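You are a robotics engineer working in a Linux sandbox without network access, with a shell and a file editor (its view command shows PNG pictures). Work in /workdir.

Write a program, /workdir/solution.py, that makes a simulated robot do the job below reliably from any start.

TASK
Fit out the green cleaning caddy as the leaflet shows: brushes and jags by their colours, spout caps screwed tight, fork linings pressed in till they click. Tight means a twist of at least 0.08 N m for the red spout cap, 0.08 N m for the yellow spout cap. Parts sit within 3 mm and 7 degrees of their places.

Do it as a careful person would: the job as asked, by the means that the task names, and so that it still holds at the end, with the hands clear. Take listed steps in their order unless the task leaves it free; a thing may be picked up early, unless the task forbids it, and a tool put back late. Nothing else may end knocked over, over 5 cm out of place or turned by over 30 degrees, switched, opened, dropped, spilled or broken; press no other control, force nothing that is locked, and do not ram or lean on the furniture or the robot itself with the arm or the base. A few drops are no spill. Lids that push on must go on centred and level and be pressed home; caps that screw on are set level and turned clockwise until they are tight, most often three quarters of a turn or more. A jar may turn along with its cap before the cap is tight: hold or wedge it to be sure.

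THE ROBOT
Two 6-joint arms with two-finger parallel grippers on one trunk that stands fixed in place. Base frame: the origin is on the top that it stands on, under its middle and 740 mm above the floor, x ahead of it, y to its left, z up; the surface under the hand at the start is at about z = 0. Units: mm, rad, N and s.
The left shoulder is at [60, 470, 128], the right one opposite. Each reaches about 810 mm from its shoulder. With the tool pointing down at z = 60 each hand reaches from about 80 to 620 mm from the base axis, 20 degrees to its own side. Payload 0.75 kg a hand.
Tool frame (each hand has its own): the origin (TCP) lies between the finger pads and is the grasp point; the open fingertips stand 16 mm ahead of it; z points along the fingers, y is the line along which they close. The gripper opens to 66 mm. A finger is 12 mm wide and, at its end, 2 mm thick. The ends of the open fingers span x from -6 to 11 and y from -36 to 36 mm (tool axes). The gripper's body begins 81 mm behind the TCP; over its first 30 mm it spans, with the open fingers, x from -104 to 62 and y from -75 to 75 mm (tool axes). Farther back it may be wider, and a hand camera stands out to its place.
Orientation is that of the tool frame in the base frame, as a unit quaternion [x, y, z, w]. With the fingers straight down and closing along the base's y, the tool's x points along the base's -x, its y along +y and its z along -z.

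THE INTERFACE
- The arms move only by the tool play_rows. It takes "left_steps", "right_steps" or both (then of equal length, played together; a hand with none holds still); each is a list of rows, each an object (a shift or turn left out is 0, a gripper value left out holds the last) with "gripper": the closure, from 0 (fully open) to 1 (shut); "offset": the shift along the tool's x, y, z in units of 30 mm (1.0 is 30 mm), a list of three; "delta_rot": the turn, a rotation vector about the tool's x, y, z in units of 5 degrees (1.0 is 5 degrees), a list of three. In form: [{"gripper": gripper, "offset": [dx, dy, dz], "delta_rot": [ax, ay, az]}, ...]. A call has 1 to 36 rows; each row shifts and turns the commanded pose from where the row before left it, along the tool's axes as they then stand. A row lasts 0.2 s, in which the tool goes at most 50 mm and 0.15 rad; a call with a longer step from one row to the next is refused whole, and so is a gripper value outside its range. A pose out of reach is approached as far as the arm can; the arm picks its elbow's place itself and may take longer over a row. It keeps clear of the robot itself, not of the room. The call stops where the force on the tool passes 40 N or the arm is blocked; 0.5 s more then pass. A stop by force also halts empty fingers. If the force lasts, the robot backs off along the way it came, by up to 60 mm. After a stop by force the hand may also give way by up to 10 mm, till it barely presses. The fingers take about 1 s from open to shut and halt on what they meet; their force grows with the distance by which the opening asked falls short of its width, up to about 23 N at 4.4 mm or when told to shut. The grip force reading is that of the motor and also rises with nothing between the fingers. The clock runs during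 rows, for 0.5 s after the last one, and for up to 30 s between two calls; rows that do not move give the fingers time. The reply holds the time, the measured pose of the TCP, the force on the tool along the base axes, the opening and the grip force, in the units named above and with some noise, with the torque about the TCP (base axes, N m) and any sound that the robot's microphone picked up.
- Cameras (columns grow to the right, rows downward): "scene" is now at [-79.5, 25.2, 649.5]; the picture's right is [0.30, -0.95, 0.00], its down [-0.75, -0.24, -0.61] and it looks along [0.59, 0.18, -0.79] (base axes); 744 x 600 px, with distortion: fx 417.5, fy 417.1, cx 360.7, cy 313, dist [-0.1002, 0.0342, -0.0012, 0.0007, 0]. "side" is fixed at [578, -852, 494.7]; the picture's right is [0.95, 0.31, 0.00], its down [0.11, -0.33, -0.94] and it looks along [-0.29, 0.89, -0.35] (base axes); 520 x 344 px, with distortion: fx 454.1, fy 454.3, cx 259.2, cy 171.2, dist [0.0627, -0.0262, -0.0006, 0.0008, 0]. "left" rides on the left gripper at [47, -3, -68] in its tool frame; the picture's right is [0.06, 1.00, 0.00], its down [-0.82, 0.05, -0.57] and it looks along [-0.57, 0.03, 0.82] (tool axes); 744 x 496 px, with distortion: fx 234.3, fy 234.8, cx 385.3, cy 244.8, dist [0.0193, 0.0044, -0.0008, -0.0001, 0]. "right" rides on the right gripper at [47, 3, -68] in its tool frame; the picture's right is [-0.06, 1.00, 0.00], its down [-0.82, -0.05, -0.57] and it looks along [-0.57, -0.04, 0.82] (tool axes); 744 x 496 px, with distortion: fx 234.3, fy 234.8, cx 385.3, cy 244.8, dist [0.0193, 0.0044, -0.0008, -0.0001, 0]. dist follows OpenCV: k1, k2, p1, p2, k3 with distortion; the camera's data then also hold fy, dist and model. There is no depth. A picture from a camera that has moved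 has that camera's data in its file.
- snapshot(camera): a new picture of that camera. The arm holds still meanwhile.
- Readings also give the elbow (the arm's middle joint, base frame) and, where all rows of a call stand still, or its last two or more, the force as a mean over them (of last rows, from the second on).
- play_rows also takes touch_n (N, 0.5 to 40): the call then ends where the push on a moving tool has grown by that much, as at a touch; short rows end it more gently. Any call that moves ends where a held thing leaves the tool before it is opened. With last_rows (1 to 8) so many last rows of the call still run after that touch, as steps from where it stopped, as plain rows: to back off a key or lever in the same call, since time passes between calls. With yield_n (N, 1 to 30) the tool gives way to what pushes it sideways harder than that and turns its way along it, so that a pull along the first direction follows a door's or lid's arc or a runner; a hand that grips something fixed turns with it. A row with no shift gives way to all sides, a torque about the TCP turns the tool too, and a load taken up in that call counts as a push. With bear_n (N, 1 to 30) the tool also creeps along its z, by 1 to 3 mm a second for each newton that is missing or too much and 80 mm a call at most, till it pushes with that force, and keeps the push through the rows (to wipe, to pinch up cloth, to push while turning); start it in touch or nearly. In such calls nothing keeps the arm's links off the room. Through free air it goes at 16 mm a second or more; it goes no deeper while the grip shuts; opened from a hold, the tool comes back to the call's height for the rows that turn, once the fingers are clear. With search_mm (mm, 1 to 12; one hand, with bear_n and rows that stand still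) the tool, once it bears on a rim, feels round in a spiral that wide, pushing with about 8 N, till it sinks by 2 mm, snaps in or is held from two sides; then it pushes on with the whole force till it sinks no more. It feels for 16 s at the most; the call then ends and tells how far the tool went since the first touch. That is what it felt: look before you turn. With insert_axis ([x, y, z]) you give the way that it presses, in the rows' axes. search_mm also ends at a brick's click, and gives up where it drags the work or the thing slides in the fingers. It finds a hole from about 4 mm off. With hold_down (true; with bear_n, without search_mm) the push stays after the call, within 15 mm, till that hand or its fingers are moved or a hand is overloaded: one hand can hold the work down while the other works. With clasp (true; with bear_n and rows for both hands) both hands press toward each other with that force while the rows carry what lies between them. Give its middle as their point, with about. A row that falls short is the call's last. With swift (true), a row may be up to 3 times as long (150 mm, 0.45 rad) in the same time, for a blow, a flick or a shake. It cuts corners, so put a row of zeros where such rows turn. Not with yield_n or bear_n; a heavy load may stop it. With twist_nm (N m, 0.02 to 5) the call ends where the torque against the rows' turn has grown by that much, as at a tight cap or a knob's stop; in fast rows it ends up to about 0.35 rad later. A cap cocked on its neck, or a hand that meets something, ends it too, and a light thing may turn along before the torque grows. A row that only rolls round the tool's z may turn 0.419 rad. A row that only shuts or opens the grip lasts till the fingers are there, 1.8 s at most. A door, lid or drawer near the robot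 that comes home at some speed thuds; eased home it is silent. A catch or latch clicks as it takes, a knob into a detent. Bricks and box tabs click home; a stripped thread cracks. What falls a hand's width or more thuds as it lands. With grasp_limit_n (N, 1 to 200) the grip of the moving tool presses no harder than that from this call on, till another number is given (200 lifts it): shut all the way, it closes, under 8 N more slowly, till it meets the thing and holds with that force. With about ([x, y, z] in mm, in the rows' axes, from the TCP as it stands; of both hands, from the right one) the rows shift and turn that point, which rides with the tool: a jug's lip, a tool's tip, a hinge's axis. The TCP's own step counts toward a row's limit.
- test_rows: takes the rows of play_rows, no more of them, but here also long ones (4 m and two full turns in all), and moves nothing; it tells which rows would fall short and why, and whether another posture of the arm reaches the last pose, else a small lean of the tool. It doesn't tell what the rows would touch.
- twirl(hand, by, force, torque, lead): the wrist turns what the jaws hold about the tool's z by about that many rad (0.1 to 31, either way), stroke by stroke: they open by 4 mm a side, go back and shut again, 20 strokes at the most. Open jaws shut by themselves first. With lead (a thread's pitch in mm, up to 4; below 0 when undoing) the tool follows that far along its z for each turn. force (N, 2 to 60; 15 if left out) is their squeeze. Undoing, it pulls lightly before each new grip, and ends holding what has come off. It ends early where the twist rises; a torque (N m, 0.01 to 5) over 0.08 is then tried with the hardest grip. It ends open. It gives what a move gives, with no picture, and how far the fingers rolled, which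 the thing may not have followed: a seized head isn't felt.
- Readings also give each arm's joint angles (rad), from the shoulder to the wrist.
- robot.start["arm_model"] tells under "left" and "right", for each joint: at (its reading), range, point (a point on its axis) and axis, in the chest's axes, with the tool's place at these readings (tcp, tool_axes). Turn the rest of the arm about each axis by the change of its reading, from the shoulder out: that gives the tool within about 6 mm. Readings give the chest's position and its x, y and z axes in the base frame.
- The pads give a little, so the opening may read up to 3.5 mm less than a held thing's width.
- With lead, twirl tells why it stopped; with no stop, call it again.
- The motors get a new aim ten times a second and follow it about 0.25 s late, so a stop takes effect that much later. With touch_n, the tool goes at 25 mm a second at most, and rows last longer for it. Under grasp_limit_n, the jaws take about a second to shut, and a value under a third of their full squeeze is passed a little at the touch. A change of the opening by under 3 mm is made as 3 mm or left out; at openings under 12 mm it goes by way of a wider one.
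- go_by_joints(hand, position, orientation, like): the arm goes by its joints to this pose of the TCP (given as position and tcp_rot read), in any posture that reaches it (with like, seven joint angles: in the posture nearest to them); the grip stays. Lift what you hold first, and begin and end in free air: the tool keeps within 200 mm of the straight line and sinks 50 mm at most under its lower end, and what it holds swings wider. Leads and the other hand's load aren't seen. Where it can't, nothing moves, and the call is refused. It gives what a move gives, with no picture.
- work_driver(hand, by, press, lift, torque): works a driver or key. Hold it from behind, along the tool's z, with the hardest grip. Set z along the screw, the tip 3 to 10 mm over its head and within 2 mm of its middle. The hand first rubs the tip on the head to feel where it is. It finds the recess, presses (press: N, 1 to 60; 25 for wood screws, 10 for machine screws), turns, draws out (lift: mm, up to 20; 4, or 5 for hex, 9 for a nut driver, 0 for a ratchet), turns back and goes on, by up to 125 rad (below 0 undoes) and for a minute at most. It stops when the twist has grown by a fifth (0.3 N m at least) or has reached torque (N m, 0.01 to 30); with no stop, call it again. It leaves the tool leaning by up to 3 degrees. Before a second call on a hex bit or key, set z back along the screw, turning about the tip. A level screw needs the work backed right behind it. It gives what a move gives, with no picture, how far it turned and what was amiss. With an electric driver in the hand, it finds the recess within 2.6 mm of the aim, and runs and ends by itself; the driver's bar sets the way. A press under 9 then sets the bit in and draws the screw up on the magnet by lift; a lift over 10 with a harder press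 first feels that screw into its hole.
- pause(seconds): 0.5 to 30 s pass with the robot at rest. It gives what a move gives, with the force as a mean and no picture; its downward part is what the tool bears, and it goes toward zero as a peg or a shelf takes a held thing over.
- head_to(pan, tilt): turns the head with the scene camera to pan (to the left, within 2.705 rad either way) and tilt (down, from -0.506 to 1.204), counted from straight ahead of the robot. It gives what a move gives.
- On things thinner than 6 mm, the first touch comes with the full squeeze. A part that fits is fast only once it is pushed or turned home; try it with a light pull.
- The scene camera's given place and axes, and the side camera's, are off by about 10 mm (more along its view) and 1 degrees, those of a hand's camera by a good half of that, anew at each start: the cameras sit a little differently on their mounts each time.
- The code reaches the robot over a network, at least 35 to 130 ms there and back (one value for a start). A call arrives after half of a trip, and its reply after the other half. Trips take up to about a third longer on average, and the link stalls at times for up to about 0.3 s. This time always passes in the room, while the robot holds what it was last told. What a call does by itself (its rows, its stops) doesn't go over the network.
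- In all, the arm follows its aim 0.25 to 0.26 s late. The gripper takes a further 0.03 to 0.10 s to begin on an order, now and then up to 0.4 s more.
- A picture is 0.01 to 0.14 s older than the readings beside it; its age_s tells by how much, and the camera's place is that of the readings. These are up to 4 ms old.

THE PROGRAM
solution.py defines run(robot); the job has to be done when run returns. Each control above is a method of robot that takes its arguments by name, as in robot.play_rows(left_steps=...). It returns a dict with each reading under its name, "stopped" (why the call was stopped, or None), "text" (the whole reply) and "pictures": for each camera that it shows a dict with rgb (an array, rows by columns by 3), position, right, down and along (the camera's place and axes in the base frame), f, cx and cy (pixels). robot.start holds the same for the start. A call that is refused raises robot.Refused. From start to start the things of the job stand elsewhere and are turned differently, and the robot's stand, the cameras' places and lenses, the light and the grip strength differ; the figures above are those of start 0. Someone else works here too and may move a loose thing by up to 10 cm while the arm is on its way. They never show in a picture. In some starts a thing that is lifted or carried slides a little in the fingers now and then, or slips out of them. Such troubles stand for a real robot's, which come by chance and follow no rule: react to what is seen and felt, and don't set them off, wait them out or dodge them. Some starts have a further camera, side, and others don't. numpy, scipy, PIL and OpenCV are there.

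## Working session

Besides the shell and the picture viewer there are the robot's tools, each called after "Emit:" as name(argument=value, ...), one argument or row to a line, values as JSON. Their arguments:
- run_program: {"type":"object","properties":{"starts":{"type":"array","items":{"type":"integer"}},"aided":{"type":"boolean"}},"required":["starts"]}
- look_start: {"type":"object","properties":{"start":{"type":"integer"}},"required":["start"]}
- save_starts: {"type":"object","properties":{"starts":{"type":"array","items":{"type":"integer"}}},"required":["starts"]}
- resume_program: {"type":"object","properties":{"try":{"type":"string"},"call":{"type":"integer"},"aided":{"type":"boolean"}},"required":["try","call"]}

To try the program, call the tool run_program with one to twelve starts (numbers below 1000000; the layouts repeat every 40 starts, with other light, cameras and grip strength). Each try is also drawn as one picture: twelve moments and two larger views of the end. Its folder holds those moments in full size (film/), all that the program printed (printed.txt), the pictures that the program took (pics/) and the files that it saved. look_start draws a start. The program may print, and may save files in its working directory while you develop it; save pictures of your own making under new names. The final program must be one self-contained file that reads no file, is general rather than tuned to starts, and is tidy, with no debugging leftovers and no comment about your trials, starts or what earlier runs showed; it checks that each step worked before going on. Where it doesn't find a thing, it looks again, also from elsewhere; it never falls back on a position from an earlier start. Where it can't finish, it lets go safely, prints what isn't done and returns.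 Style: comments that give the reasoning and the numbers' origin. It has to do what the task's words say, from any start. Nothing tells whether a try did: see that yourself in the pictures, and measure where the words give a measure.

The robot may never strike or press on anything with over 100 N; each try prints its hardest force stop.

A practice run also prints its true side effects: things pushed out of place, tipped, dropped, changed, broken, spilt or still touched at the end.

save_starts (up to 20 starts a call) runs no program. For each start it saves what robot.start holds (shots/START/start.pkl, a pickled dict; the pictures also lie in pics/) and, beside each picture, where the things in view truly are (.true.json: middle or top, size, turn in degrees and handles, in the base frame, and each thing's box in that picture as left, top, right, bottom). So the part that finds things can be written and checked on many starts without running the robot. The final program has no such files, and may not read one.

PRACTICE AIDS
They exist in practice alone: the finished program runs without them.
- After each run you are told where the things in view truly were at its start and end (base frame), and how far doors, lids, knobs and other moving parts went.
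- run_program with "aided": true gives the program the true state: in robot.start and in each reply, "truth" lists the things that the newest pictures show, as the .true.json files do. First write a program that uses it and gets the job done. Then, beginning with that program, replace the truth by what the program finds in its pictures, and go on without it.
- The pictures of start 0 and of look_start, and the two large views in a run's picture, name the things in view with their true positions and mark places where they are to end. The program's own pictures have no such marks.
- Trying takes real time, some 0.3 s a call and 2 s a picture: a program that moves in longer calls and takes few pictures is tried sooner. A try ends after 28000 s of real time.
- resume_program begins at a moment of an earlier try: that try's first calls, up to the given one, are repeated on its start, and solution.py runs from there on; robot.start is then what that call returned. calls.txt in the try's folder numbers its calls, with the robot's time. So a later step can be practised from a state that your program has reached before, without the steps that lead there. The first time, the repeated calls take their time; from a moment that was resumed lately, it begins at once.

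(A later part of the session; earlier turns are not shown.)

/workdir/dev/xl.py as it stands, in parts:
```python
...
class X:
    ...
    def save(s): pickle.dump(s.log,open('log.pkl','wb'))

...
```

Emit:
run_program(
  starts=[208,209,210,211,212,213,214,215,216,217,218,219],
  aided=false,
)

```text
start 208: the program ran to its end; ended at 1250 s after 959 calls; force stops 0; side effects: none; picture: runs/033_start208/film.png
truly, at the start (base frame, mm): caddy fork middle [445.0, 475.0, 85.0], turned -90.0 degrees; caddy fork middle [445.0, 545.0, 85.0], turned -90.0 degrees; three colour tip block middle [203.0, 587.0, 32.0], turned 54.0 degrees; red bore brush middle [455.0, 212.0, 56.0], turned -90.0 degrees; yellow bore brush middle [455.0, 380.0, 56.0], turned -90.0 degrees; blue bore brush middle [455.0, 156.0, 56.0], turned -90.0 degrees; red patch jag middle [455.0, 100.0, 47.0], turned -90.0 degrees; yellow patch jag middle [455.0, 268.0, 47.0], turned -90.0 degrees; blue patch jag middle [455.0, 324.0, 47.0], turned -90.0 degrees; square solvent bottle middle [317.0, -53.0, 55.0], turned 39.0 degrees; square oil bottle middle [209.0, -30.0, 52.0], turned 177.0 degrees; patch tin middle [166.0, 41.0, 15.0], turned -29.0 degrees; wooden rod handle middle [410.0, -155.0, 71.0], turned -90.0 degrees; brass rod guide middle [339.0, -158.0, 27.0], turned 180.0 degrees; orange fork lining middle [480.0, 652.0, 25.0], turned 44.0 degrees; orange fork lining middle [370.0, 630.0, 34.0], turned -90.0 degrees
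truly, at the end (base frame, mm): caddy fork middle [313.0, 402.0, 90.0], turned -90.0 degrees; caddy fork middle [311.0, 77.0, 90.0], turned -90.0 degrees; three colour tip block middle [280.0, 315.0, 42.0], turned -91.0 degrees; red bore brush middle [295.0, 349.0, 86.0], turned 143.0 degrees; yellow bore brush middle [295.0, 315.0, 86.0], turned 37.0 degrees; blue bore brush middle [294.0, 280.0, 86.0], turned -15.0 degrees; red patch jag middle [266.0, 350.0, 77.0], turned -45.0 degrees; yellow patch jag middle [265.0, 315.0, 77.0], turned 120.0 degrees; blue patch jag middle [265.0, 281.0, 77.0], turned 165.0 degrees; square solvent bottle middle [349.0, 199.0, 61.0], turned 91.0 degrees; square oil bottle middle [281.0, 137.0, 58.0], turned -92.0 degrees; patch tin middle [275.0, 211.0, 43.0], turned 170.0 degrees; wooden rod handle middle [354.0, 344.0, 75.0], turned 75.0 degrees; brass rod guide middle [353.0, 284.0, 57.0], turned -98.0 degrees; orange fork lining middle [311.0, 77.0, 142.0], turned 89.0 degrees; orange fork lining middle [313.0, 402.0, 142.0], turned -91.0 degrees
The caddy is fitted out.

start 209: the program ran to its end; ended at 1291 s after 957 calls; force stops 0; side effects: none; picture: runs/033_start209/film.png
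truly, at the start (base frame, mm): caddy fork middle [445.0, 425.0, 85.0], turned -90.0 degrees; caddy fork middle [445.0, 495.0, 85.0], turned -90.0 degrees; three colour tip block middle [314.0, 512.0, 32.0], turned -17.0 degrees; red bore brush middle [455.0, 162.0, 56.0], turned -90.0 degrees; yellow bore brush middle [455.0, 330.0, 56.0], turned -90.0 degrees; blue bore brush middle [455.0, 106.0, 56.0], turned -90.0 degrees; red patch jag middle [455.0, 50.0, 47.0], turned -90.0 degrees; yellow patch jag middle [455.0, 218.0, 47.0], turned -90.0 degrees; blue patch jag middle [455.0, 274.0, 47.0], turned -90.0 degrees; square solvent bottle middle [443.0, -14.0, 55.0], turned 71.0 degrees; square oil bottle middle [403.0, -150.0, 52.0], turned 162.0 degrees; patch tin middle [172.0, 67.0, 21.0], turned 54.0 degrees; wooden rod handle middle [410.0, -205.0, 71.0], turned -90.0 degrees; brass rod guide middle [232.0, -42.0, 27.0], turned 38.0 degrees; orange fork lining middle [455.0, 580.0, 34.0], turned -90.0 degrees; orange fork lining middle [370.0, 580.0, 34.0], turned -90.0 degrees
truly, at the end (base frame, mm): caddy fork middle [311.0, 352.0, 90.0], turned -90.0 degrees; caddy fork middle [311.0, 28.0, 90.0], turned 90.0 degrees; three colour tip block middle [278.0, 264.0, 42.0], turned -90.0 degrees; red bore brush middle [293.0, 300.0, 86.0], turned 161.0 degrees; yellow bore brush middle [293.0, 264.0, 86.0], turned 49.0 degrees; blue bore brush middle [293.0, 229.0, 86.0], turned 120.0 degrees; red patch jag middle [264.0, 299.0, 77.0], turned -60.0 degrees; yellow patch jag middle [263.0, 265.0, 77.0], turned -120.0 degrees; blue patch jag middle [263.0, 230.0, 77.0], turned -79.0 degrees; square solvent bottle middle [348.0, 150.0, 61.0], turned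 -178.0 degrees; square oil bottle middle [280.0, 88.0, 58.0], turned 180.0 degrees; patch tin middle [275.0, 161.0, 43.0], turned 23.0 degrees; wooden rod handle middle [352.0, 294.0, 75.0], turned 178.0 degrees; brass rod guide middle [352.0, 235.0, 57.0], turned 98.0 degrees; orange fork lining middle [311.0, 28.0, 142.0], turned 90.0 degrees; orange fork lining middle [311.0, 352.0, 142.0], turned 90.0 degrees
The caddy is fitted out.

start 210: the program ran to its end; ended at 1534 s after 1109 calls; force stops 0; side effects: none; picture: runs/033_start210/film.png
truly, at the start (base frame, mm): caddy fork middle [445.0, 425.0, 85.0], turned -90.0 degrees; caddy fork middle [445.0, 495.0, 85.0], turned -90.0 degrees; three colour tip block middle [257.0, 425.0, 32.0], turned -166.0 degrees; red bore brush middle [455.0, 162.0, 56.0], turned -90.0 degrees; yellow bore brush middle [455.0, 330.0, 56.0], turned -90.0 degrees; blue bore brush middle [455.0, 106.0, 56.0], turned -90.0 degrees; red patch jag middle [455.0, 50.0, 47.0], turned -90.0 degrees; yellow patch jag middle [455.0, 218.0, 47.0], turned -90.0 degrees; blue patch jag middle [455.0, 274.0, 47.0], turned -90.0 degrees; square solvent bottle middle [481.0, -93.0, 55.0], turned -118.0 degrees; square oil bottle middle [594.0, -131.0, 17.0], turned -66.0 degrees; patch tin middle [263.0, -192.0, 27.0], turned 59.0 degrees; wooden rod handle middle [410.0, -205.0, 71.0], turned -90.0 degrees; brass rod guide middle [379.0, -98.0, 27.0], turned -50.0 degrees; orange fork lining middle [492.0, 565.0, 25.0], turned -60.0 degrees; orange fork lining middle [331.0, 601.0, 25.0], turned 96.0 degrees
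truly, at the end (base frame, mm): caddy fork middle [306.0, 352.0, 90.0], turned -90.0 degrees; caddy fork middle [310.0, 29.0, 90.0], turned -89.0 degrees; three colour tip block middle [275.0, 265.0, 42.0], turned -89.0 degrees; red bore brush middle [290.0, 300.0, 86.0], turned -18.0 degrees; yellow bore brush middle [291.0, 265.0, 86.0], turned 50.0 degrees; blue bore brush middle [291.0, 231.0, 86.0], turned 124.0 degrees; red patch jag middle [260.0, 299.0, 77.0], turned 85.0 degrees; yellow patch jag middle [260.0, 265.0, 77.0], turned 60.0 degrees; blue patch jag middle [261.0, 230.0, 77.0], turned 19.0 degrees; square solvent bottle middle [346.0, 151.0, 61.0], turned 90.0 degrees; square oil bottle middle [279.0, 89.0, 58.0], turned -179.0 degrees; patch tin middle [271.0, 161.0, 43.0], turned -97.0 degrees; wooden rod handle middle [348.0, 297.0, 75.0], turned -86.0 degrees; brass rod guide middle [349.0, 236.0, 57.0], turned -6.0 degrees; orange fork lining middle [310.0, 29.0, 142.0], turned 91.0 degrees; orange fork lining middle [306.0, 352.0, 142.0], turned 90.0 degrees
The caddy is fitted out.

start 211: the program ran to its end; ended at 1419 s after 1035 calls; force stops 0; side effects: none; picture: runs/033_start211/film.png
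truly, at the start (base frame, mm): caddy fork middle [445.0, 425.0, 85.0], turned -90.0 degrees; caddy fork middle [445.0, 495.0, 85.0], turned -90.0 degrees; three colour tip block middle [237.0, 475.0, 32.0], turned -76.0 degrees; red bore brush middle [455.0, 162.0, 56.0], turned -90.0 degrees; yellow bore brush middle [455.0, 330.0, 56.0], turned -90.0 degrees; blue bore brush middle [455.0, 106.0, 56.0], turned -90.0 degrees; red patch jag middle [455.0, 50.0, 47.0], turned -90.0 degrees; yellow patch jag middle [455.0, 218.0, 47.0], turned -90.0 degrees; blue patch jag middle [455.0, 274.0, 47.0], turned -90.0 degrees; square solvent bottle middle [533.0, -131.0, 43.0], turned 1.0 degrees; square oil bottle middle [166.0, -138.0, 40.0], turned -59.0 degrees; patch tin middle [446.0, -33.0, 27.0], turned 67.0 degrees; wooden rod handle middle [410.0, -205.0, 71.0], turned -90.0 degrees; brass rod guide middle [414.0, -146.0, 27.0], turned -33.0 degrees; orange fork lining middle [488.0, 584.0, 25.0], turned -49.0 degrees; orange fork lining middle [364.0, 602.0, 25.0], turned 74.0 degrees
truly, at the end (base frame, mm): caddy fork middle [311.0, 351.0, 90.0], turned -90.0 degrees; caddy fork middle [310.0, 27.0, 90.0], turned -90.0 degrees; three colour tip block middle [278.0, 264.0, 42.0], turned -90.0 degrees; red bore brush middle [293.0, 299.0, 86.0], turned -78.0 degrees; yellow bore brush middle [293.0, 264.0, 86.0], turned 66.0 degrees; blue bore brush middle [292.0, 229.0, 86.0], turned 119.0 degrees; red patch jag middle [264.0, 299.0, 77.0], turned 172.0 degrees; yellow patch jag middle [263.0, 264.0, 77.0], turned 28.0 degrees; blue patch jag middle [263.0, 229.0, 77.0], turned 34.0 degrees; square solvent bottle middle [348.0, 150.0, 61.0], turned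 91.0 degrees; square oil bottle middle [280.0, 88.0, 58.0], turned -89.0 degrees; patch tin middle [275.0, 161.0, 43.0], turned -126.0 degrees; wooden rod handle middle [353.0, 294.0, 75.0], turned 176.0 degrees; brass rod guide middle [353.0, 234.0, 57.0], turned 78.0 degrees; orange fork lining middle [310.0, 27.0, 142.0], turned -90.0 degrees; orange fork lining middle [311.0, 351.0, 142.0], turned 90.0 degrees
The caddy is fitted out.

start 212: the program ran to its end; ended at 1487 s after 1016 calls; force stops 0; side effects: none; picture: runs/033_start212/film.png
truly, at the start (base frame, mm): caddy fork middle [445.0, 475.0, 85.0], turned -90.0 degrees; caddy fork middle [445.0, 545.0, 85.0], turned -90.0 degrees; three colour tip block middle [312.0, 501.0, 32.0], turned 79.0 degrees; red bore brush middle [455.0, 212.0, 56.0], turned -90.0 degrees; yellow bore brush middle [455.0, 380.0, 56.0], turned -90.0 degrees; blue bore brush middle [455.0, 156.0, 56.0], turned -90.0 degrees; red patch jag middle [455.0, 100.0, 47.0], turned -90.0 degrees; yellow patch jag middle [455.0, 268.0, 47.0], turned -90.0 degrees; blue patch jag middle [455.0, 324.0, 47.0], turned -90.0 degrees; square solvent bottle middle [595.0, 30.0, 25.0], turned -9.0 degrees; square oil bottle middle [169.0, -114.0, 40.0], turned 112.0 degrees; patch tin middle [172.0, 14.0, 21.0], turned -133.0 degrees; wooden rod handle middle [410.0, -155.0, 71.0], turned -90.0 degrees; brass rod guide middle [200.0, -67.0, 27.0], turned 76.0 degrees; orange fork lining middle [489.0, 621.0, 25.0], turned 40.0 degrees; orange fork lining middle [370.0, 630.0, 34.0], turned -90.0 degrees
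truly, at the end (base frame, mm): caddy fork middle [311.0, 402.0, 90.0], turned -90.0 degrees; caddy fork middle [310.0, 78.0, 90.0], turned -90.0 degrees; three colour tip block middle [279.0, 315.0, 42.0], turned -90.0 degrees; red bore brush middle [293.0, 350.0, 86.0], turned 163.0 degrees; yellow bore brush middle [294.0, 315.0, 86.0], turned 31.0 degrees; blue bore brush middle [294.0, 280.0, 86.0], turned 15.0 degrees; red patch jag middle [264.0, 350.0, 77.0], turned -51.0 degrees; yellow patch jag middle [264.0, 314.0, 77.0], turned -18.0 degrees; blue patch jag middle [264.0, 280.0, 77.0], turned 0.0 degrees; square solvent bottle middle [348.0, 200.0, 61.0], turned -1.0 degrees; square oil bottle middle [280.0, 138.0, 58.0], turned 0.0 degrees; patch tin middle [273.0, 211.0, 43.0], turned 53.0 degrees; wooden rod handle middle [352.0, 345.0, 75.0], turned 82.0 degrees; brass rod guide middle [352.0, 285.0, 57.0], turned -157.0 degrees; orange fork lining middle [310.0, 78.0, 142.0], turned 90.0 degrees; orange fork lining middle [311.0, 402.0, 142.0], turned -90.0 degrees
The caddy is fitted out.

start 213: the program ran to its end; ended at 1539 s after 1055 calls; force stops 0; side effects: none; picture: runs/033_start213/film.png
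truly, at the start (base frame, mm): caddy fork middle [445.0, 375.0, 85.0], turned -90.0 degrees; caddy fork middle [445.0, 445.0, 85.0], turned -90.0 degrees; three colour tip block middle [334.0, 430.0, 32.0], turned -110.0 degrees; red bore brush middle [455.0, 112.0, 56.0], turned -90.0 degrees; yellow bore brush middle [455.0, 280.0, 56.0], turned -90.0 degrees; blue bore brush middle [455.0, 56.0, 56.0], turned -90.0 degrees; red patch jag middle [455.0, 0.0, 47.0], turned -90.0 degrees; yellow patch jag middle [455.0, 168.0, 47.0], turned -90.0 degrees; blue patch jag middle [455.0, 224.0, 47.0], turned -90.0 degrees; square solvent bottle middle [583.0, -215.0, 22.0], turned 151.0 degrees; square oil bottle middle [201.0, -127.0, 52.0], turned 146.0 degrees; patch tin middle [168.0, 175.0, 15.0], turned -145.0 degrees; wooden rod handle middle [410.0, -255.0, 71.0], turned -90.0 degrees; brass rod guide middle [466.0, -262.0, 27.0], turned -99.0 degrees; orange fork lining middle [489.0, 542.0, 25.0], turned -29.0 degrees; orange fork lining middle [429.0, 515.0, 25.0], turned -18.0 degrees
truly, at the end (base frame, mm): caddy fork middle [311.0, 301.0, 90.0], turned -90.0 degrees; caddy fork middle [310.0, -22.0, 90.0], turned 90.0 degrees; three colour tip block middle [279.0, 214.0, 42.0], turned -90.0 degrees; red bore brush middle [294.0, 249.0, 86.0], turned 123.0 degrees; yellow bore brush middle [294.0, 214.0, 86.0], turned 52.0 degrees; blue bore brush middle [294.0, 179.0, 86.0], turned 100.0 degrees; red patch jag middle [264.0, 249.0, 77.0], turned -27.0 degrees; yellow patch jag middle [264.0, 214.0, 77.0], turned 20.0 degrees; blue patch jag middle [264.0, 179.0, 77.0], turned 81.0 degrees; square solvent bottle middle [348.0, 100.0, 61.0], turned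 -89.0 degrees; square oil bottle middle [281.0, 38.0, 58.0], turned 179.0 degrees; patch tin middle [273.0, 111.0, 43.0], turned -117.0 degrees; wooden rod handle middle [352.0, 245.0, 75.0], turned -152.0 degrees; brass rod guide middle [352.0, 185.0, 57.0], turned -124.0 degrees; orange fork lining middle [310.0, -22.0, 142.0], turned 90.0 degrees; orange fork lining middle [311.0, 301.0, 142.0], turned 90.0 degrees
The caddy is fitted out.

start 214: the program ran to its end; ended at 1237 s after 911 calls; force stops 0; side effects: none; picture: runs/033_start214/film.png
truly, at the start (base frame, mm): caddy fork middle [445.0, 525.0, 85.0], turned -90.0 degrees; caddy fork middle [445.0, 595.0, 85.0], turned -90.0 degrees; three colour tip block middle [217.0, 594.0, 32.0], turned 35.0 degrees; red bore brush middle [455.0, 262.0, 56.0], turned -90.0 degrees; yellow bore brush middle [455.0, 430.0, 56.0], turned -90.0 degrees; blue bore brush middle [455.0, 206.0, 56.0], turned -90.0 degrees; red patch jag middle [455.0, 150.0, 47.0], turned -90.0 degrees; yellow patch jag middle [455.0, 318.0, 47.0], turned -90.0 degrees; blue patch jag middle [455.0, 374.0, 47.0], turned -90.0 degrees; square solvent bottle middle [335.0, -73.0, 55.0], turned -96.0 degrees; square oil bottle middle [197.0, 76.0, 52.0], turned -125.0 degrees; patch tin middle [174.0, 287.0, 21.0], turned 4.0 degrees; wooden rod handle middle [410.0, -105.0, 71.0], turned -90.0 degrees; brass rod guide middle [389.0, 3.0, 27.0], turned -28.0 degrees; orange fork lining middle [499.0, 674.0, 25.0], turned -39.0 degrees; orange fork lining middle [406.0, 698.0, 25.0], turned 25.0 degrees
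truly, at the end (base frame, mm): caddy fork middle [310.0, 452.0, 90.0], turned -90.0 degrees; caddy fork middle [310.0, 128.0, 90.0], turned -90.0 degrees; three colour tip block middle [278.0, 364.0, 42.0], turned -90.0 degrees; red bore brush middle [294.0, 399.0, 86.0], turned -97.0 degrees; yellow bore brush middle [293.0, 364.0, 86.0], turned 38.0 degrees; blue bore brush middle [292.0, 329.0, 86.0], turned 86.0 degrees; red patch jag middle [263.0, 400.0, 77.0], turned -75.0 degrees; yellow patch jag middle [263.0, 364.0, 77.0], turned 165.0 degrees; blue patch jag middle [262.0, 330.0, 77.0], turned 15.0 degrees; square solvent bottle middle [349.0, 250.0, 61.0], turned 91.0 degrees; square oil bottle middle [280.0, 188.0, 58.0], turned -90.0 degrees; patch tin middle [273.0, 263.0, 43.0], turned -152.0 degrees; wooden rod handle middle [352.0, 395.0, 75.0], turned 95.0 degrees; brass rod guide middle [353.0, 335.0, 57.0], turned 23.0 degrees; orange fork lining middle [310.0, 128.0, 142.0], turned -90.0 degrees; orange fork lining middle [310.0, 452.0, 142.0], turned -90.0 degrees
The caddy is fitted out.

start 215: the program ran to its end; ended at 1290 s after 976 calls; force stops 0; side effects: none; picture: runs/033_start215/film.png
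truly, at the start (base frame, mm): caddy fork middle [445.0, 425.0, 85.0], turned -90.0 degrees; caddy fork middle [445.0, 495.0, 85.0], turned -90.0 degrees; three colour tip block middle [323.0, 499.0, 32.0], turned 29.0 degrees; red bore brush middle [455.0, 162.0, 56.0], turned -90.0 degrees; yellow bore brush middle [455.0, 330.0, 56.0], turned -90.0 degrees; blue bore brush middle [455.0, 106.0, 56.0], turned -90.0 degrees; red patch jag middle [455.0, 50.0, 47.0], turned -90.0 degrees; yellow patch jag middle [455.0, 218.0, 47.0], turned -90.0 degrees; blue patch jag middle [455.0, 274.0, 47.0], turned -90.0 degrees; square solvent bottle middle [378.0, -36.0, 55.0], turned -33.0 degrees; square oil bottle middle [198.0, -156.0, 52.0], turned 119.0 degrees; patch tin middle [200.0, -78.0, 27.0], turned 128.0 degrees; wooden rod handle middle [410.0, -205.0, 71.0], turned -90.0 degrees; brass rod guide middle [446.0, -46.0, 27.0], turned -28.0 degrees; orange fork lining middle [479.0, 562.0, 25.0], turned 170.0 degrees; orange fork lining middle [370.0, 580.0, 34.0], turned -90.0 degrees
truly, at the end (base frame, mm): caddy fork middle [311.0, 352.0, 90.0], turned -90.0 degrees; caddy fork middle [310.0, 28.0, 90.0], turned -90.0 degrees; three colour tip block middle [277.0, 264.0, 42.0], turned -90.0 degrees; red bore brush middle [292.0, 299.0, 86.0], turned 129.0 degrees; yellow bore brush middle [292.0, 264.0, 86.0], turned 54.0 degrees; blue bore brush middle [292.0, 229.0, 86.0], turned 117.0 degrees; red patch jag middle [262.0, 300.0, 77.0], turned -68.0 degrees; yellow patch jag middle [262.0, 265.0, 77.0], turned -13.0 degrees; blue patch jag middle [262.0, 230.0, 77.0], turned -11.0 degrees; square solvent bottle middle [348.0, 150.0, 61.0], turned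 1.0 degrees; square oil bottle middle [280.0, 88.0, 58.0], turned -179.0 degrees; patch tin middle [273.0, 161.0, 43.0], turned -91.0 degrees; wooden rod handle middle [351.0, 295.0, 75.0], turned -83.0 degrees; brass rod guide middle [352.0, 234.0, 57.0], turned 157.0 degrees; orange fork lining middle [310.0, 28.0, 142.0], turned -90.0 degrees; orange fork lining middle [311.0, 352.0, 142.0], turned 90.0 degrees
The caddy is fitted out.

start 216: the program ran to its end; ended at 1627 s after 1191 calls; force stops 0; side effects: none; picture: runs/033_start216/film.png
truly, at the start (base frame, mm): caddy fork middle [445.0, 425.0, 85.0], turned -90.0 degrees; caddy fork middle [445.0, 495.0, 85.0], turned -90.0 degrees; three colour tip block middle [277.0, 468.0, 32.0], turned 77.0 degrees; red bore brush middle [455.0, 162.0, 56.0], turned -90.0 degrees; yellow bore brush middle [455.0, 330.0, 56.0], turned -90.0 degrees; blue bore brush middle [455.0, 106.0, 56.0], turned -90.0 degrees; red patch jag middle [455.0, 50.0, 47.0], turned -90.0 degrees; yellow patch jag middle [455.0, 218.0, 47.0], turned -90.0 degrees; blue patch jag middle [455.0, 274.0, 47.0], turned -90.0 degrees; square solvent bottle middle [594.0, -204.0, 22.0], turned 148.0 degrees; square oil bottle middle [248.0, -211.0, 52.0], turned -13.0 degrees; patch tin middle [184.0, -119.0, 23.0], turned -43.0 degrees; wooden rod handle middle [410.0, -205.0, 71.0], turned -90.0 degrees; brass rod guide middle [539.0, -63.0, 8.0], turned 113.0 degrees; orange fork lining middle [473.0, 558.0, 25.0], turned 108.0 degrees; orange fork lining middle [351.0, 554.0, 25.0], turned 61.0 degrees
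truly, at the end (base frame, mm): caddy fork middle [311.0, 352.0, 90.0], turned -90.0 degrees; caddy fork middle [311.0, 27.0, 90.0], turned -90.0 degrees; three colour tip block middle [279.0, 264.0, 42.0], turned -90.0 degrees; red bore brush middle [294.0, 299.0, 86.0], turned 163.0 degrees; yellow bore brush middle [294.0, 264.0, 86.0], turned 36.0 degrees; blue bore brush middle [294.0, 229.0, 86.0], turned 96.0 degrees; red patch jag middle [264.0, 299.0, 77.0], turned -73.0 degrees; yellow patch jag middle [264.0, 264.0, 77.0], turned 110.0 degrees; blue patch jag middle [265.0, 229.0, 77.0], turned -12.0 degrees; square solvent bottle middle [348.0, 150.0, 61.0], turned 179.0 degrees; square oil bottle middle [281.0, 88.0, 58.0], turned 0.0 degrees; patch tin middle [275.0, 161.0, 43.0], turned -97.0 degrees; wooden rod handle middle [353.0, 295.0, 75.0], turned -97.0 degrees; brass rod guide middle [352.0, 235.0, 57.0], turned 51.0 degrees; orange fork lining middle [311.0, 27.0, 142.0], turned -90.0 degrees; orange fork lining middle [311.0, 352.0, 142.0], turned -90.0 degrees
The caddy is fitted out.

start 217: the program ran to its end; ended at 3662 s after 2225 calls; force stops 0; side effects: none; picture: runs/033_start217/film.png
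truly, at the start (base frame, mm): caddy fork middle [445.0, 425.0, 85.0], turned -90.0 degrees; caddy fork middle [445.0, 495.0, 85.0], turned -90.0 degrees; three colour tip block middle [328.0, 466.0, 32.0], turned 102.0 degrees; red bore brush middle [455.0, 162.0, 56.0], turned -90.0 degrees; yellow bore brush middle [455.0, 330.0, 56.0], turned -90.0 degrees; blue bore brush middle [455.0, 106.0, 56.0], turned -90.0 degrees; red patch jag middle [455.0, 50.0, 47.0], turned -90.0 degrees; yellow patch jag middle [455.0, 218.0, 47.0], turned -90.0 degrees; blue patch jag middle [455.0, 274.0, 47.0], turned -90.0 degrees; square solvent bottle middle [579.0, -226.0, 22.0], turned -7.0 degrees; square oil bottle middle [211.0, -109.0, 52.0], turned -170.0 degrees; patch tin middle [544.0, -69.0, 15.0], turned -26.0 degrees; wooden rod handle middle [410.0, -205.0, 71.0], turned -90.0 degrees; brass rod guide middle [225.0, -182.0, 27.0], turned -67.0 degrees; orange fork lining middle [512.0, 600.0, 23.0], turned 0.0 degrees; orange fork lining middle [372.0, 560.0, 25.0], turned 67.0 degrees
truly, at the end (base frame, mm): caddy fork middle [310.0, 351.0, 90.0], turned 90.0 degrees; caddy fork middle [261.0, 462.0, 52.0], turned -95.0 degrees; three colour tip block middle [278.0, 264.0, 42.0], turned -90.0 degrees; red bore brush middle [293.0, 299.0, 86.0], turned -14.0 degrees; yellow bore brush middle [293.0, 264.0, 86.0], turned 28.0 degrees; blue bore brush middle [293.0, 230.0, 86.0], turned 114.0 degrees; red patch jag middle [263.0, 299.0, 77.0], turned -67.0 degrees; yellow patch jag middle [263.0, 264.0, 77.0], turned -168.0 degrees; blue patch jag middle [262.0, 229.0, 77.0], turned 29.0 degrees; square solvent bottle middle [349.0, 150.0, 61.0], turned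 -90.0 degrees; square oil bottle middle [281.0, 87.0, 58.0], turned -180.0 degrees; patch tin middle [274.0, 162.0, 43.0], turned 108.0 degrees; wooden rod handle middle [352.0, 295.0, 75.0], turned -83.0 degrees; brass rod guide middle [353.0, 234.0, 57.0], turned 158.0 degrees; orange fork lining middle [515.0, 600.0, 22.0], turned 0.0 degrees; orange fork lining middle [310.0, 351.0, 142.0], turned -90.0 degrees
Giving up on the right fork: the fork can't be found.
Giving up on the right fork: the fork can't be found.
Not done: right fork, right lining

start 218: the program ran to its end; ended at 1395 s after 1011 calls; force stops 0; side effects: none; picture: runs/033_start218/film.png
truly, at the start (base frame, mm): caddy fork middle [445.0, 375.0, 85.0], turned -90.0 degrees; caddy fork middle [445.0, 445.0, 85.0], turned -90.0 degrees; three colour tip block middle [316.0, 386.0, 32.0], turned -163.0 degrees; red bore brush middle [455.0, 112.0, 56.0], turned -90.0 degrees; yellow bore brush middle [455.0, 280.0, 56.0], turned -90.0 degrees; blue bore brush middle [455.0, 56.0, 56.0], turned -90.0 degrees; red patch jag middle [455.0, 0.0, 47.0], turned -90.0 degrees; yellow patch jag middle [455.0, 168.0, 47.0], turned -90.0 degrees; blue patch jag middle [455.0, 224.0, 47.0], turned -90.0 degrees; square solvent bottle middle [536.0, -119.0, 43.0], turned -110.0 degrees; square oil bottle middle [489.0, -211.0, 52.0], turned -10.0 degrees; patch tin middle [180.0, 1.0, 22.0], turned -157.0 degrees; wooden rod handle middle [410.0, -255.0, 71.0], turned -90.0 degrees; brass rod guide middle [461.0, -78.0, 27.0], turned -71.0 degrees; orange fork lining middle [476.0, 521.0, 25.0], turned 113.0 degrees; orange fork lining middle [370.0, 530.0, 34.0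], turned -90.0 degrees
truly, at the end (base frame, mm): caddy fork middle [311.0, 302.0, 90.0], turned -90.0 degrees; caddy fork middle [310.0, -22.0, 90.0], turned 90.0 degrees; three colour tip block middle [278.0, 214.0, 42.0], turned -90.0 degrees; red bore brush middle [293.0, 249.0, 86.0], turned -60.0 degrees; yellow bore brush middle [293.0, 214.0, 86.0], turned 60.0 degrees; blue bore brush middle [293.0, 179.0, 86.0], turned 107.0 degrees; red patch jag middle [264.0, 249.0, 77.0], turned -74.0 degrees; yellow patch jag middle [263.0, 214.0, 77.0], turned 59.0 degrees; blue patch jag middle [264.0, 179.0, 77.0], turned -136.0 degrees; square solvent bottle middle [348.0, 100.0, 61.0], turned -180.0 degrees; square oil bottle middle [280.0, 38.0, 58.0], turned 89.0 degrees; patch tin middle [275.0, 111.0, 43.0], turned 154.0 degrees; wooden rod handle middle [352.0, 244.0, 75.0], turned -168.0 degrees; brass rod guide middle [352.0, 185.0, 57.0], turned -6.0 degrees; orange fork lining middle [310.0, -22.0, 142.0], turned -90.0 degrees; orange fork lining middle [311.0, 302.0, 142.0], turned -90.0 degrees
The caddy is fitted out.

start 219: the program ran to its end; ended at 1530 s after 1131 calls; force stops 0; side effects: none; picture: runs/033_start219/film.png
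truly, at the start (base frame, mm): caddy fork middle [445.0, 425.0, 85.0], turned -90.0 degrees; caddy fork middle [445.0, 495.0, 85.0], turned -90.0 degrees; three colour tip block middle [253.0, 518.0, 32.0], turned 83.0 degrees; red bore brush middle [455.0, 162.0, 56.0], turned -90.0 degrees; yellow bore brush middle [455.0, 330.0, 56.0], turned -90.0 degrees; blue bore brush middle [455.0, 106.0, 56.0], turned -90.0 degrees; red patch jag middle [455.0, 50.0, 47.0], turned -90.0 degrees; yellow patch jag middle [455.0, 218.0, 47.0], turned -90.0 degrees; blue patch jag middle [455.0, 274.0, 47.0], turned -90.0 degrees; square solvent bottle middle [581.0, -219.0, 22.0], turned 111.0 degrees; square oil bottle middle [240.0, -164.0, 52.0], turned -51.0 degrees; patch tin middle [426.0, -65.0, 27.0], turned -112.0 degrees; wooden rod handle middle [410.0, -205.0, 71.0], turned -90.0 degrees; brass rod guide middle [368.0, -22.0, 27.0], turned 176.0 degrees; orange fork lining middle [445.0, 579.0, 25.0], turned -117.0 degrees; orange fork lining middle [346.0, 558.0, 25.0], turned 33.0 degrees
truly, at the end (base frame, mm): caddy fork middle [310.0, 352.0, 90.0], turned -90.0 degrees; caddy fork middle [309.0, 28.0, 90.0], turned -90.0 degrees; three colour tip block middle [277.0, 266.0, 42.0], turned -90.0 degrees; red bore brush middle [292.0, 301.0, 86.0], turned 149.0 degrees; yellow bore brush middle [292.0, 266.0, 86.0], turned 36.0 degrees; blue bore brush middle [292.0, 231.0, 86.0], turned 100.0 degrees; red patch jag middle [262.0, 301.0, 77.0], turned 79.0 degrees; yellow patch jag middle [263.0, 266.0, 77.0], turned 15.0 degrees; blue patch jag middle [262.0, 231.0, 77.0], turned -12.0 degrees; square solvent bottle middle [347.0, 150.0, 61.0], turned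 -180.0 degrees; square oil bottle middle [280.0, 88.0, 58.0], turned 1.0 degrees; patch tin middle [274.0, 161.0, 43.0], turned -32.0 degrees; wooden rod handle middle [351.0, 295.0, 75.0], turned -105.0 degrees; brass rod guide middle [352.0, 235.0, 57.0], turned 67.0 degrees; orange fork lining middle [309.0, 28.0, 142.0], turned -90.0 degrees; orange fork lining middle [310.0, 352.0, 142.0], turned 90.0 degrees
The caddy is fitted out.
```

```bash
cd /workdir/runs/033_start217; ls; ls pics | wc -l; cat printed.txt | tail; grep -n -i -E "left the tool|thud|stopped|refused" calls.txt | cut -c1-220 | head -20; sed -n 1,3p calls.txt | cut -c1-200
```

```text
calls.txt
film
film.png
pics
printed.txt
solution.py
852
Giving up on the right fork: the fork can't be found.
Giving up on the right fork: the fork can't be found.
Not done: right fork, right lining
1 1.5 s go_by_joints
2 1.5 s test_rows
3 3.2 s play_rows
```

View /workdir/runs/033_start217/film.png

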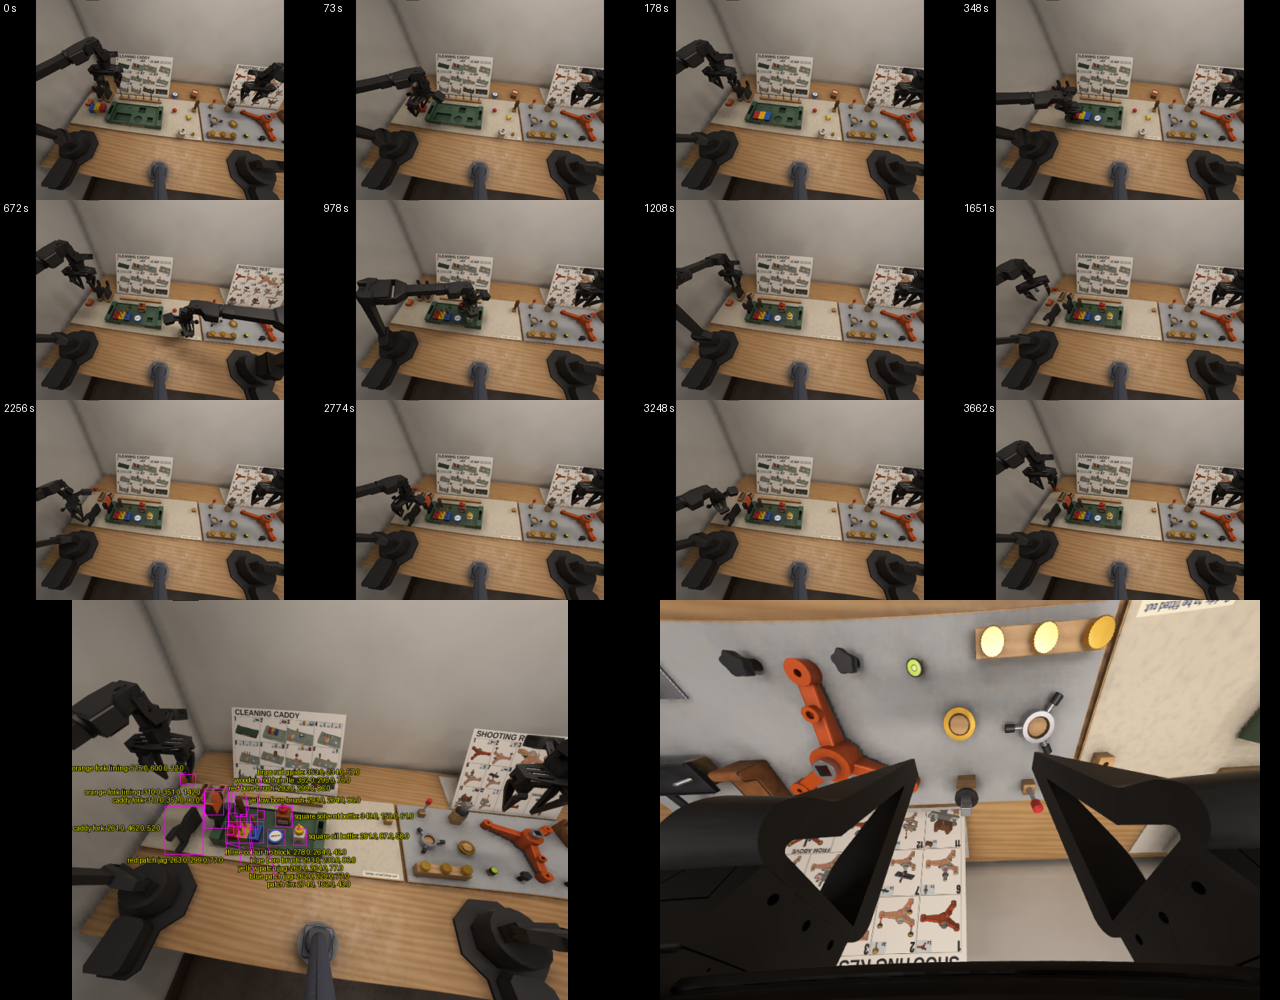

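```bash
cd /workdir; cmp solution.py dev/final_033.py && echo "solution.py == validated build"; ls runs/033_start217 | head; cat runs/033_start217/printed.txt | tail -20; wc -l runs/033_start217/calls.txt; awk 'NR<=3' runs/033_start217/calls.txt | cut -c1-250; ls runs/033_start217/pics | wc -l; ls runs/033_start217/film
```

```text
solution.py == validated build
calls.txt
film
film.png
pics
printed.txt
solution.py
Giving up on the right fork: the fork can't be found.
Giving up on the right fork: the fork can't be found.
Not done: right fork, right lining
2225 runs/033_start217/calls.txt
1 1.5 s go_by_joints
2 1.5 s test_rows
3 3.2 s play_rows
852
00_0s.png
01_73s.png
02_178s.png
03_348s.png
04_672s.png
05_978s.png
06_1208s.png
07_1651s.png
08_2256s.png
09_2774s.png
10_3248s.png
11_3662s.png
```

```bash
cd /workdir; awk '$2>=1200 && $2<=1700' runs/033_start217/calls.txt | grep -v test_rows | cut -c1-100 | awk '{printf "%s:%s:%s  ", $1,$2,$4} END{print ""}' | fold -w 200 | head -60; ls runs/033_start217/pics | sed -n 1,10p
```

```text
877:1200.0:play_rows  878:1200.1:snapshot  880:1207.3:play_rows  881:1208.2:play_rows  882:1208.3:snapshot  883:1209.2:play_rows  885:1211.8:play_rows  887:1213.4:play_rows  888:1213.5:snapshot  890:1
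215.5:play_rows  891:1216.3:play_rows  892:1216.4:snapshot  893:1217.3:play_rows  895:1219.9:play_rows  897:1221.5:play_rows  898:1221.5:snapshot  899:1222.6:play_rows  900:1223.5:play_rows  901:1224.
7:play_rows  903:1226.9:play_rows  905:1232.0:play_rows  906:1232.1:snapshot  908:1234.7:play_rows  909:1235.7:play_rows  910:1236.6:play_rows  911:1237.6:play_rows  912:1238.5:play_rows  913:1239.5:p
lay_rows  914:1240.5:play_rows  915:1241.8:play_rows  916:1243.2:play_rows  917:1244.5:play_rows  918:1245.9:play_rows  919:1247.3:play_rows  920:1248.6:play_rows  921:1250.1:play_rows  922:1251.5:pla
y_rows  923:1252.9:play_rows  924:1254.3:play_rows  925:1255.6:play_rows  927:1257.4:play_rows  928:1257.5:snapshot  930:1259.9:play_rows  931:1260.8:play_rows  932:1261.8:play_rows  933:1262.8:play_r
ows  934:1264.1:play_rows  935:1265.2:play_rows  936:1266.1:play_rows  937:1267.5:play_rows  938:1268.9:play_rows  939:1270.2:play_rows  940:1271.2:play_rows  941:1272.5:play_rows  942:1273.9:play_row
s  943:1275.3:play_rows  944:1276.7:play_rows  945:1278.0:play_rows  946:1279.4:play_rows  947:1280.8:play_rows  948:1282.1:play_rows  949:1283.5:play_rows  950:1284.8:play_rows  951:1286.3:play_rows 
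 953:1288.3:play_rows  954:1288.4:snapshot  955:1289.8:play_rows  956:1290.7:play_rows  957:1291.7:play_rows  958:1292.6:play_rows  959:1293.6:play_rows  960:1294.9:play_rows  961:1295.9:play_rows  96
2:1296.8:play_rows  963:1298.2:play_rows  964:1299.6:play_rows  965:1300.9:play_rows  966:1302.3:play_rows  967:1303.6:play_rows  968:1305.0:play_rows  969:1306.4:play_rows  970:1307.7:play_rows  971:
1309.1:play_rows  972:1310.6:play_rows  973:1312.0:play_rows  975:1314.0:play_rows  976:1314.0:snapshot  978:1315.8:play_rows  979:1316.8:play_rows  980:1317.8:play_rows  981:1318.8:play_rows  982:131
9.8:play_rows  983:1321.1:play_rows  984:1322.5:play_rows  985:1323.8:play_rows  986:1325.2:play_rows  987:1326.2:play_rows  988:1327.5:play_rows  989:1328.9:play_rows  990:1330.2:play_rows  991:1331.
6:play_rows  992:1333.0:play_rows  993:1334.3:play_rows  994:1335.7:play_rows  995:1337.0:play_rows  996:1338.4:play_rows  997:1339.8:play_rows  998:1341.2:play_rows  1000:1343.0:play_rows  1002:1349.
0:play_rows  1003:1349.0:snapshot  1005:1350.9:play_rows  1007:1352.5:play_rows  1008:1353.3:go_by_joints  1009:1354.7:play_rows  1011:1356.7:play_rows  1012:1356.7:snapshot  1013:1357.6:play_rows  10
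14:1358.5:play_rows  1015:1358.6:snapshot  1016:1359.5:play_rows  1018:1362.1:play_rows  1020:1363.7:play_rows  1021:1363.8:snapshot  1023:1365.9:play_rows  1024:1366.7:play_rows  1025:1366.7:snapshot
  1026:1367.6:play_rows  1028:1370.2:play_rows  1030:1371.8:play_rows  1031:1371.9:snapshot  1032:1372.9:play_rows  1033:1374.5:play_rows  1035:1376.1:play_rows  1037:1381.4:play_rows  1038:1381.4:sna
pshot  1040:1384.4:play_rows  1041:1385.4:play_rows  1042:1386.3:play_rows  1043:1387.3:play_rows  1044:1388.2:play_rows  1045:1389.2:play_rows  1046:1390.2:play_rows  1047:1391.1:play_rows  1048:1392
.5:play_rows  1049:1393.9:play_rows  1050:1395.2:play_rows  1051:1396.6:play_rows  1052:1398.0:play_rows  1053:1399.3:play_rows  1054:1400.7:play_rows  1055:1402.0:play_rows  1056:1403.4:play_rows  10
57:1404.8:play_rows  1058:1406.2:play_rows  1059:1407.1:play_rows  1060:1408.5:play_rows  1061:1409.9:play_rows  1062:1411.2:play_rows  1063:1412.8:play_rows  1064:1414.1:play_rows  1065:1415.5:play_r
ows  1066:1416.8:play_rows  1067:1418.3:play_rows  1068:1419.6:play_rows  1069:1421.0:play_rows  1070:1422.3:play_rows  1072:1424.4:play_rows  1073:1424.5:snapshot  1075:1427.2:play_rows  1076:1428.2:
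play_rows  1077:1429.1:play_rows  1078:1430.1:play_rows  1079:1431.0:play_rows  1080:1432.0:play_rows  1081:1433.0:play_rows  1082:1434.3:play_rows  1083:1435.7:play_rows  1084:1437.0:play_rows  1085:
1438.4:play_rows  1086:1439.4:play_rows  1087:1440.7:play_rows  1088:1442.1:play_rows  1089:1443.4:play_rows  1090:1444.8:play_rows  1091:1446.2:play_rows  1092:1447.5:play_rows  1093:1448.9:play_rows
  1094:1450.2:play_rows  1095:1451.6:play_rows  1096:1453.0:play_rows  1097:1454.3:play_rows  1099:1456.5:play_rows  1100:1456.6:snapshot  1101:1458.2:play_rows  1102:1459.1:play_rows  1103:1460.1:pla
y_rows  1104:1461.0:play_rows  1105:1462.0:play_rows  1106:1463.6:play_rows  1107:1464.5:play_rows  1108:1465.9:play_rows  1109:1467.2:play_rows  1110:1468.6:play_rows  1111:1469.6:play_rows  1112:147
0.5:play_rows  1113:1472.0:play_rows  1114:1473.3:play_rows  1115:1474.7:play_rows  1116:1476.0:play_rows  1117:1477.5:play_rows  1118:1478.9:play_rows  1119:1480.2:play_rows  1120:1481.6:play_rows  1
121:1483.0:play_rows  1122:1484.3:play_rows  1123:1485.7:play_rows  1125:1487.9:play_rows  1126:1487.9:snapshot  1127:1489.3:play_rows  1128:1490.3:play_rows  1129:1491.3:play_rows  1130:1492.2:play_r
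ows  1131:1493.2:play_rows  1132:1494.1:play_rows  1133:1495.5:play_rows  1134:1496.9:play_rows  1135:1498.2:play_rows  1136:1499.6:play_rows  1137:1500.5:play_rows  1138:1501.5:play_rows  1139:1502.5
:play_rows  1140:1503.8:play_rows  1141:1505.2:play_rows  1142:1506.7:play_rows  1143:1508.1:play_rows  1144:1509.5:play_rows  1145:1510.8:play_rows  1146:1512.2:play_rows  1147:1513.8:play_rows  1148
:1515.1:play_rows  1149:1516.5:play_rows  1150:1517.8:play_rows  1152:1520.0:play_rows  1154:1526.2:play_rows  1155:1526.2:snapshot  1157:1528.5:play_rows  1159:1530.2:play_rows  1160:1531.0:go_by_joi
nts  1161:1532.0:play_rows  1163:1534.0:play_rows  1164:1534.0:snapshot  1166:1536.0:play_rows  1167:1537.3:play_rows  1168:1537.4:snapshot  1170:1542.5:play_rows  1171:1542.5:snapshot  1172:1545.3:pl
ay_rows  1174:1549.6:play_rows  1175:1549.6:snapshot  1176:1551.5:play_rows  1177:1552.6:play_rows  1178:1552.7:snapshot  1180:1557.8:play_rows  1181:1557.8:snapshot  1183:1565.5:play_rows  1184:1565.
5:snapshot  1186:1573.9:play_rows  1187:1574.0:snapshot  1189:1582.3:play_rows  1190:1582.4:snapshot  1192:1588.2:play_rows  1193:1588.2:snapshot  1195:1593.5:play_rows  1196:1593.5:snapshot  1198:159
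9.6:play_rows  1199:1599.7:snapshot  1201:1602.6:play_rows  1202:1602.6:snapshot  1204:1607.3:play_rows  1205:1607.4:snapshot  1207:1612.2:play_rows  1208:1612.3:snapshot  1210:1615.9:play_rows  1211:
1616.0:snapshot  1213:1620.0:play_rows  1214:1620.0:snapshot  1216:1627.9:play_rows  1218:1631.5:play_rows  1219:1632.5:play_rows  1220:1632.5:snapshot  1222:1638.1:play_rows  1224:1640.5:play_rows  1
225:1640.6:snapshot  1227:1646.8:play_rows  1228:1646.8:snapshot  1230:1654.8:play_rows  1231:1654.8:snapshot  1233:1660.7:play_rows  1234:1660.8:snapshot  1236:1665.9:play_rows  1238:1669.5:play_rows
  1239:1669.6:snapshot  1241:1677.6:play_rows  1243:1680.0:play_rows  1244:1680.0:snapshot  1246:1686.2:play_rows  1248:1690.0:play_rows  1249:1690.1:snapshot  1251:1697.4:play_rows  
000_left.json
000_left.png
000_right.json
000_right.png
000_scene.json
000_scene.png
000_side.json
000_side.png
008_left.json
008_left.png
```

View /workdir/runs/033_start217/film.png

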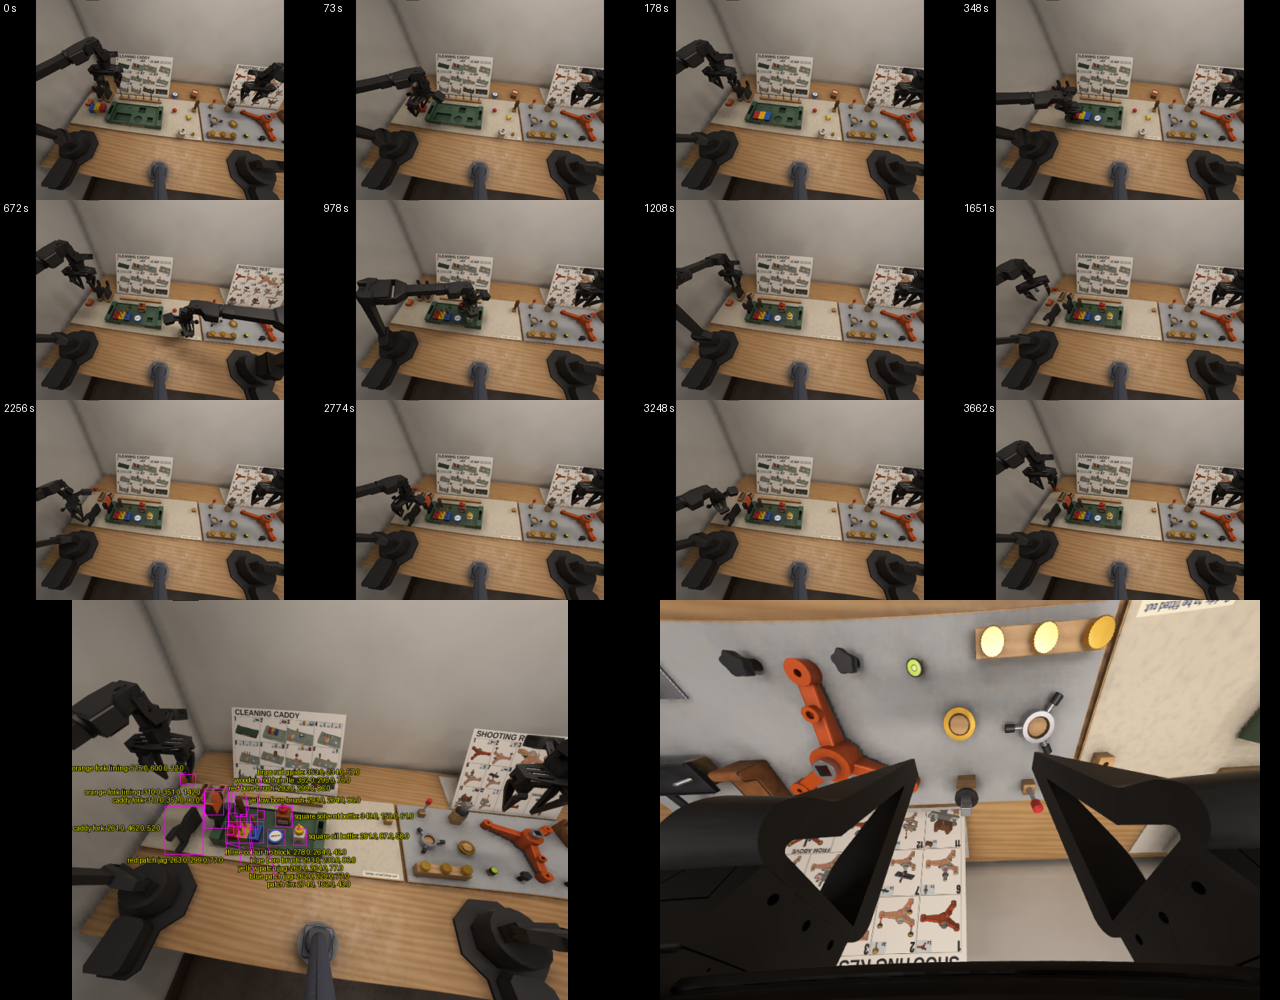

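```bash
cd /workdir; ls runs/033_start217/pics | grep png | awk -F_ '$1+0>=1000 && $1+0<=1230' | tr '\n' ' '; python3 - <<'E'
import glob,os
from PIL import Image,ImageDraw
fs=[f for f in glob.glob('runs/033_start217/pics/*.png') if 1020<=int(os.path.basename(f).split('_')[0])<=1186]
fs.sort(key=lambda f:int(os.path.basename(f).split('_')[0]))
W,H=465,310
im=Image.new('RGB',(4*W,((len(fs)+3)//4)*H))
for i,f in enumerate(fs):
    t=Image.open(f).convert('RGB').resize((W,H)); ImageDraw.Draw(t).text((4,4),os.path.basename(f),fill=(255,0,255))
    im.paste(t,((i%4)*W,(i//4)*H))
im.save('dev/fork217_sheet.png'); print(im.size)
E
```

```text
1013_left.png 1035_left.png 1063_left.png 1072_left.png 1075_left.png 1081_left.png 1085_left.png 1091_left.png 1098_left.png 1134_left.png 1161_left.png 1188_left.png 1217_left.png 1226_left.png 1230_left.png (1860, 930)
```

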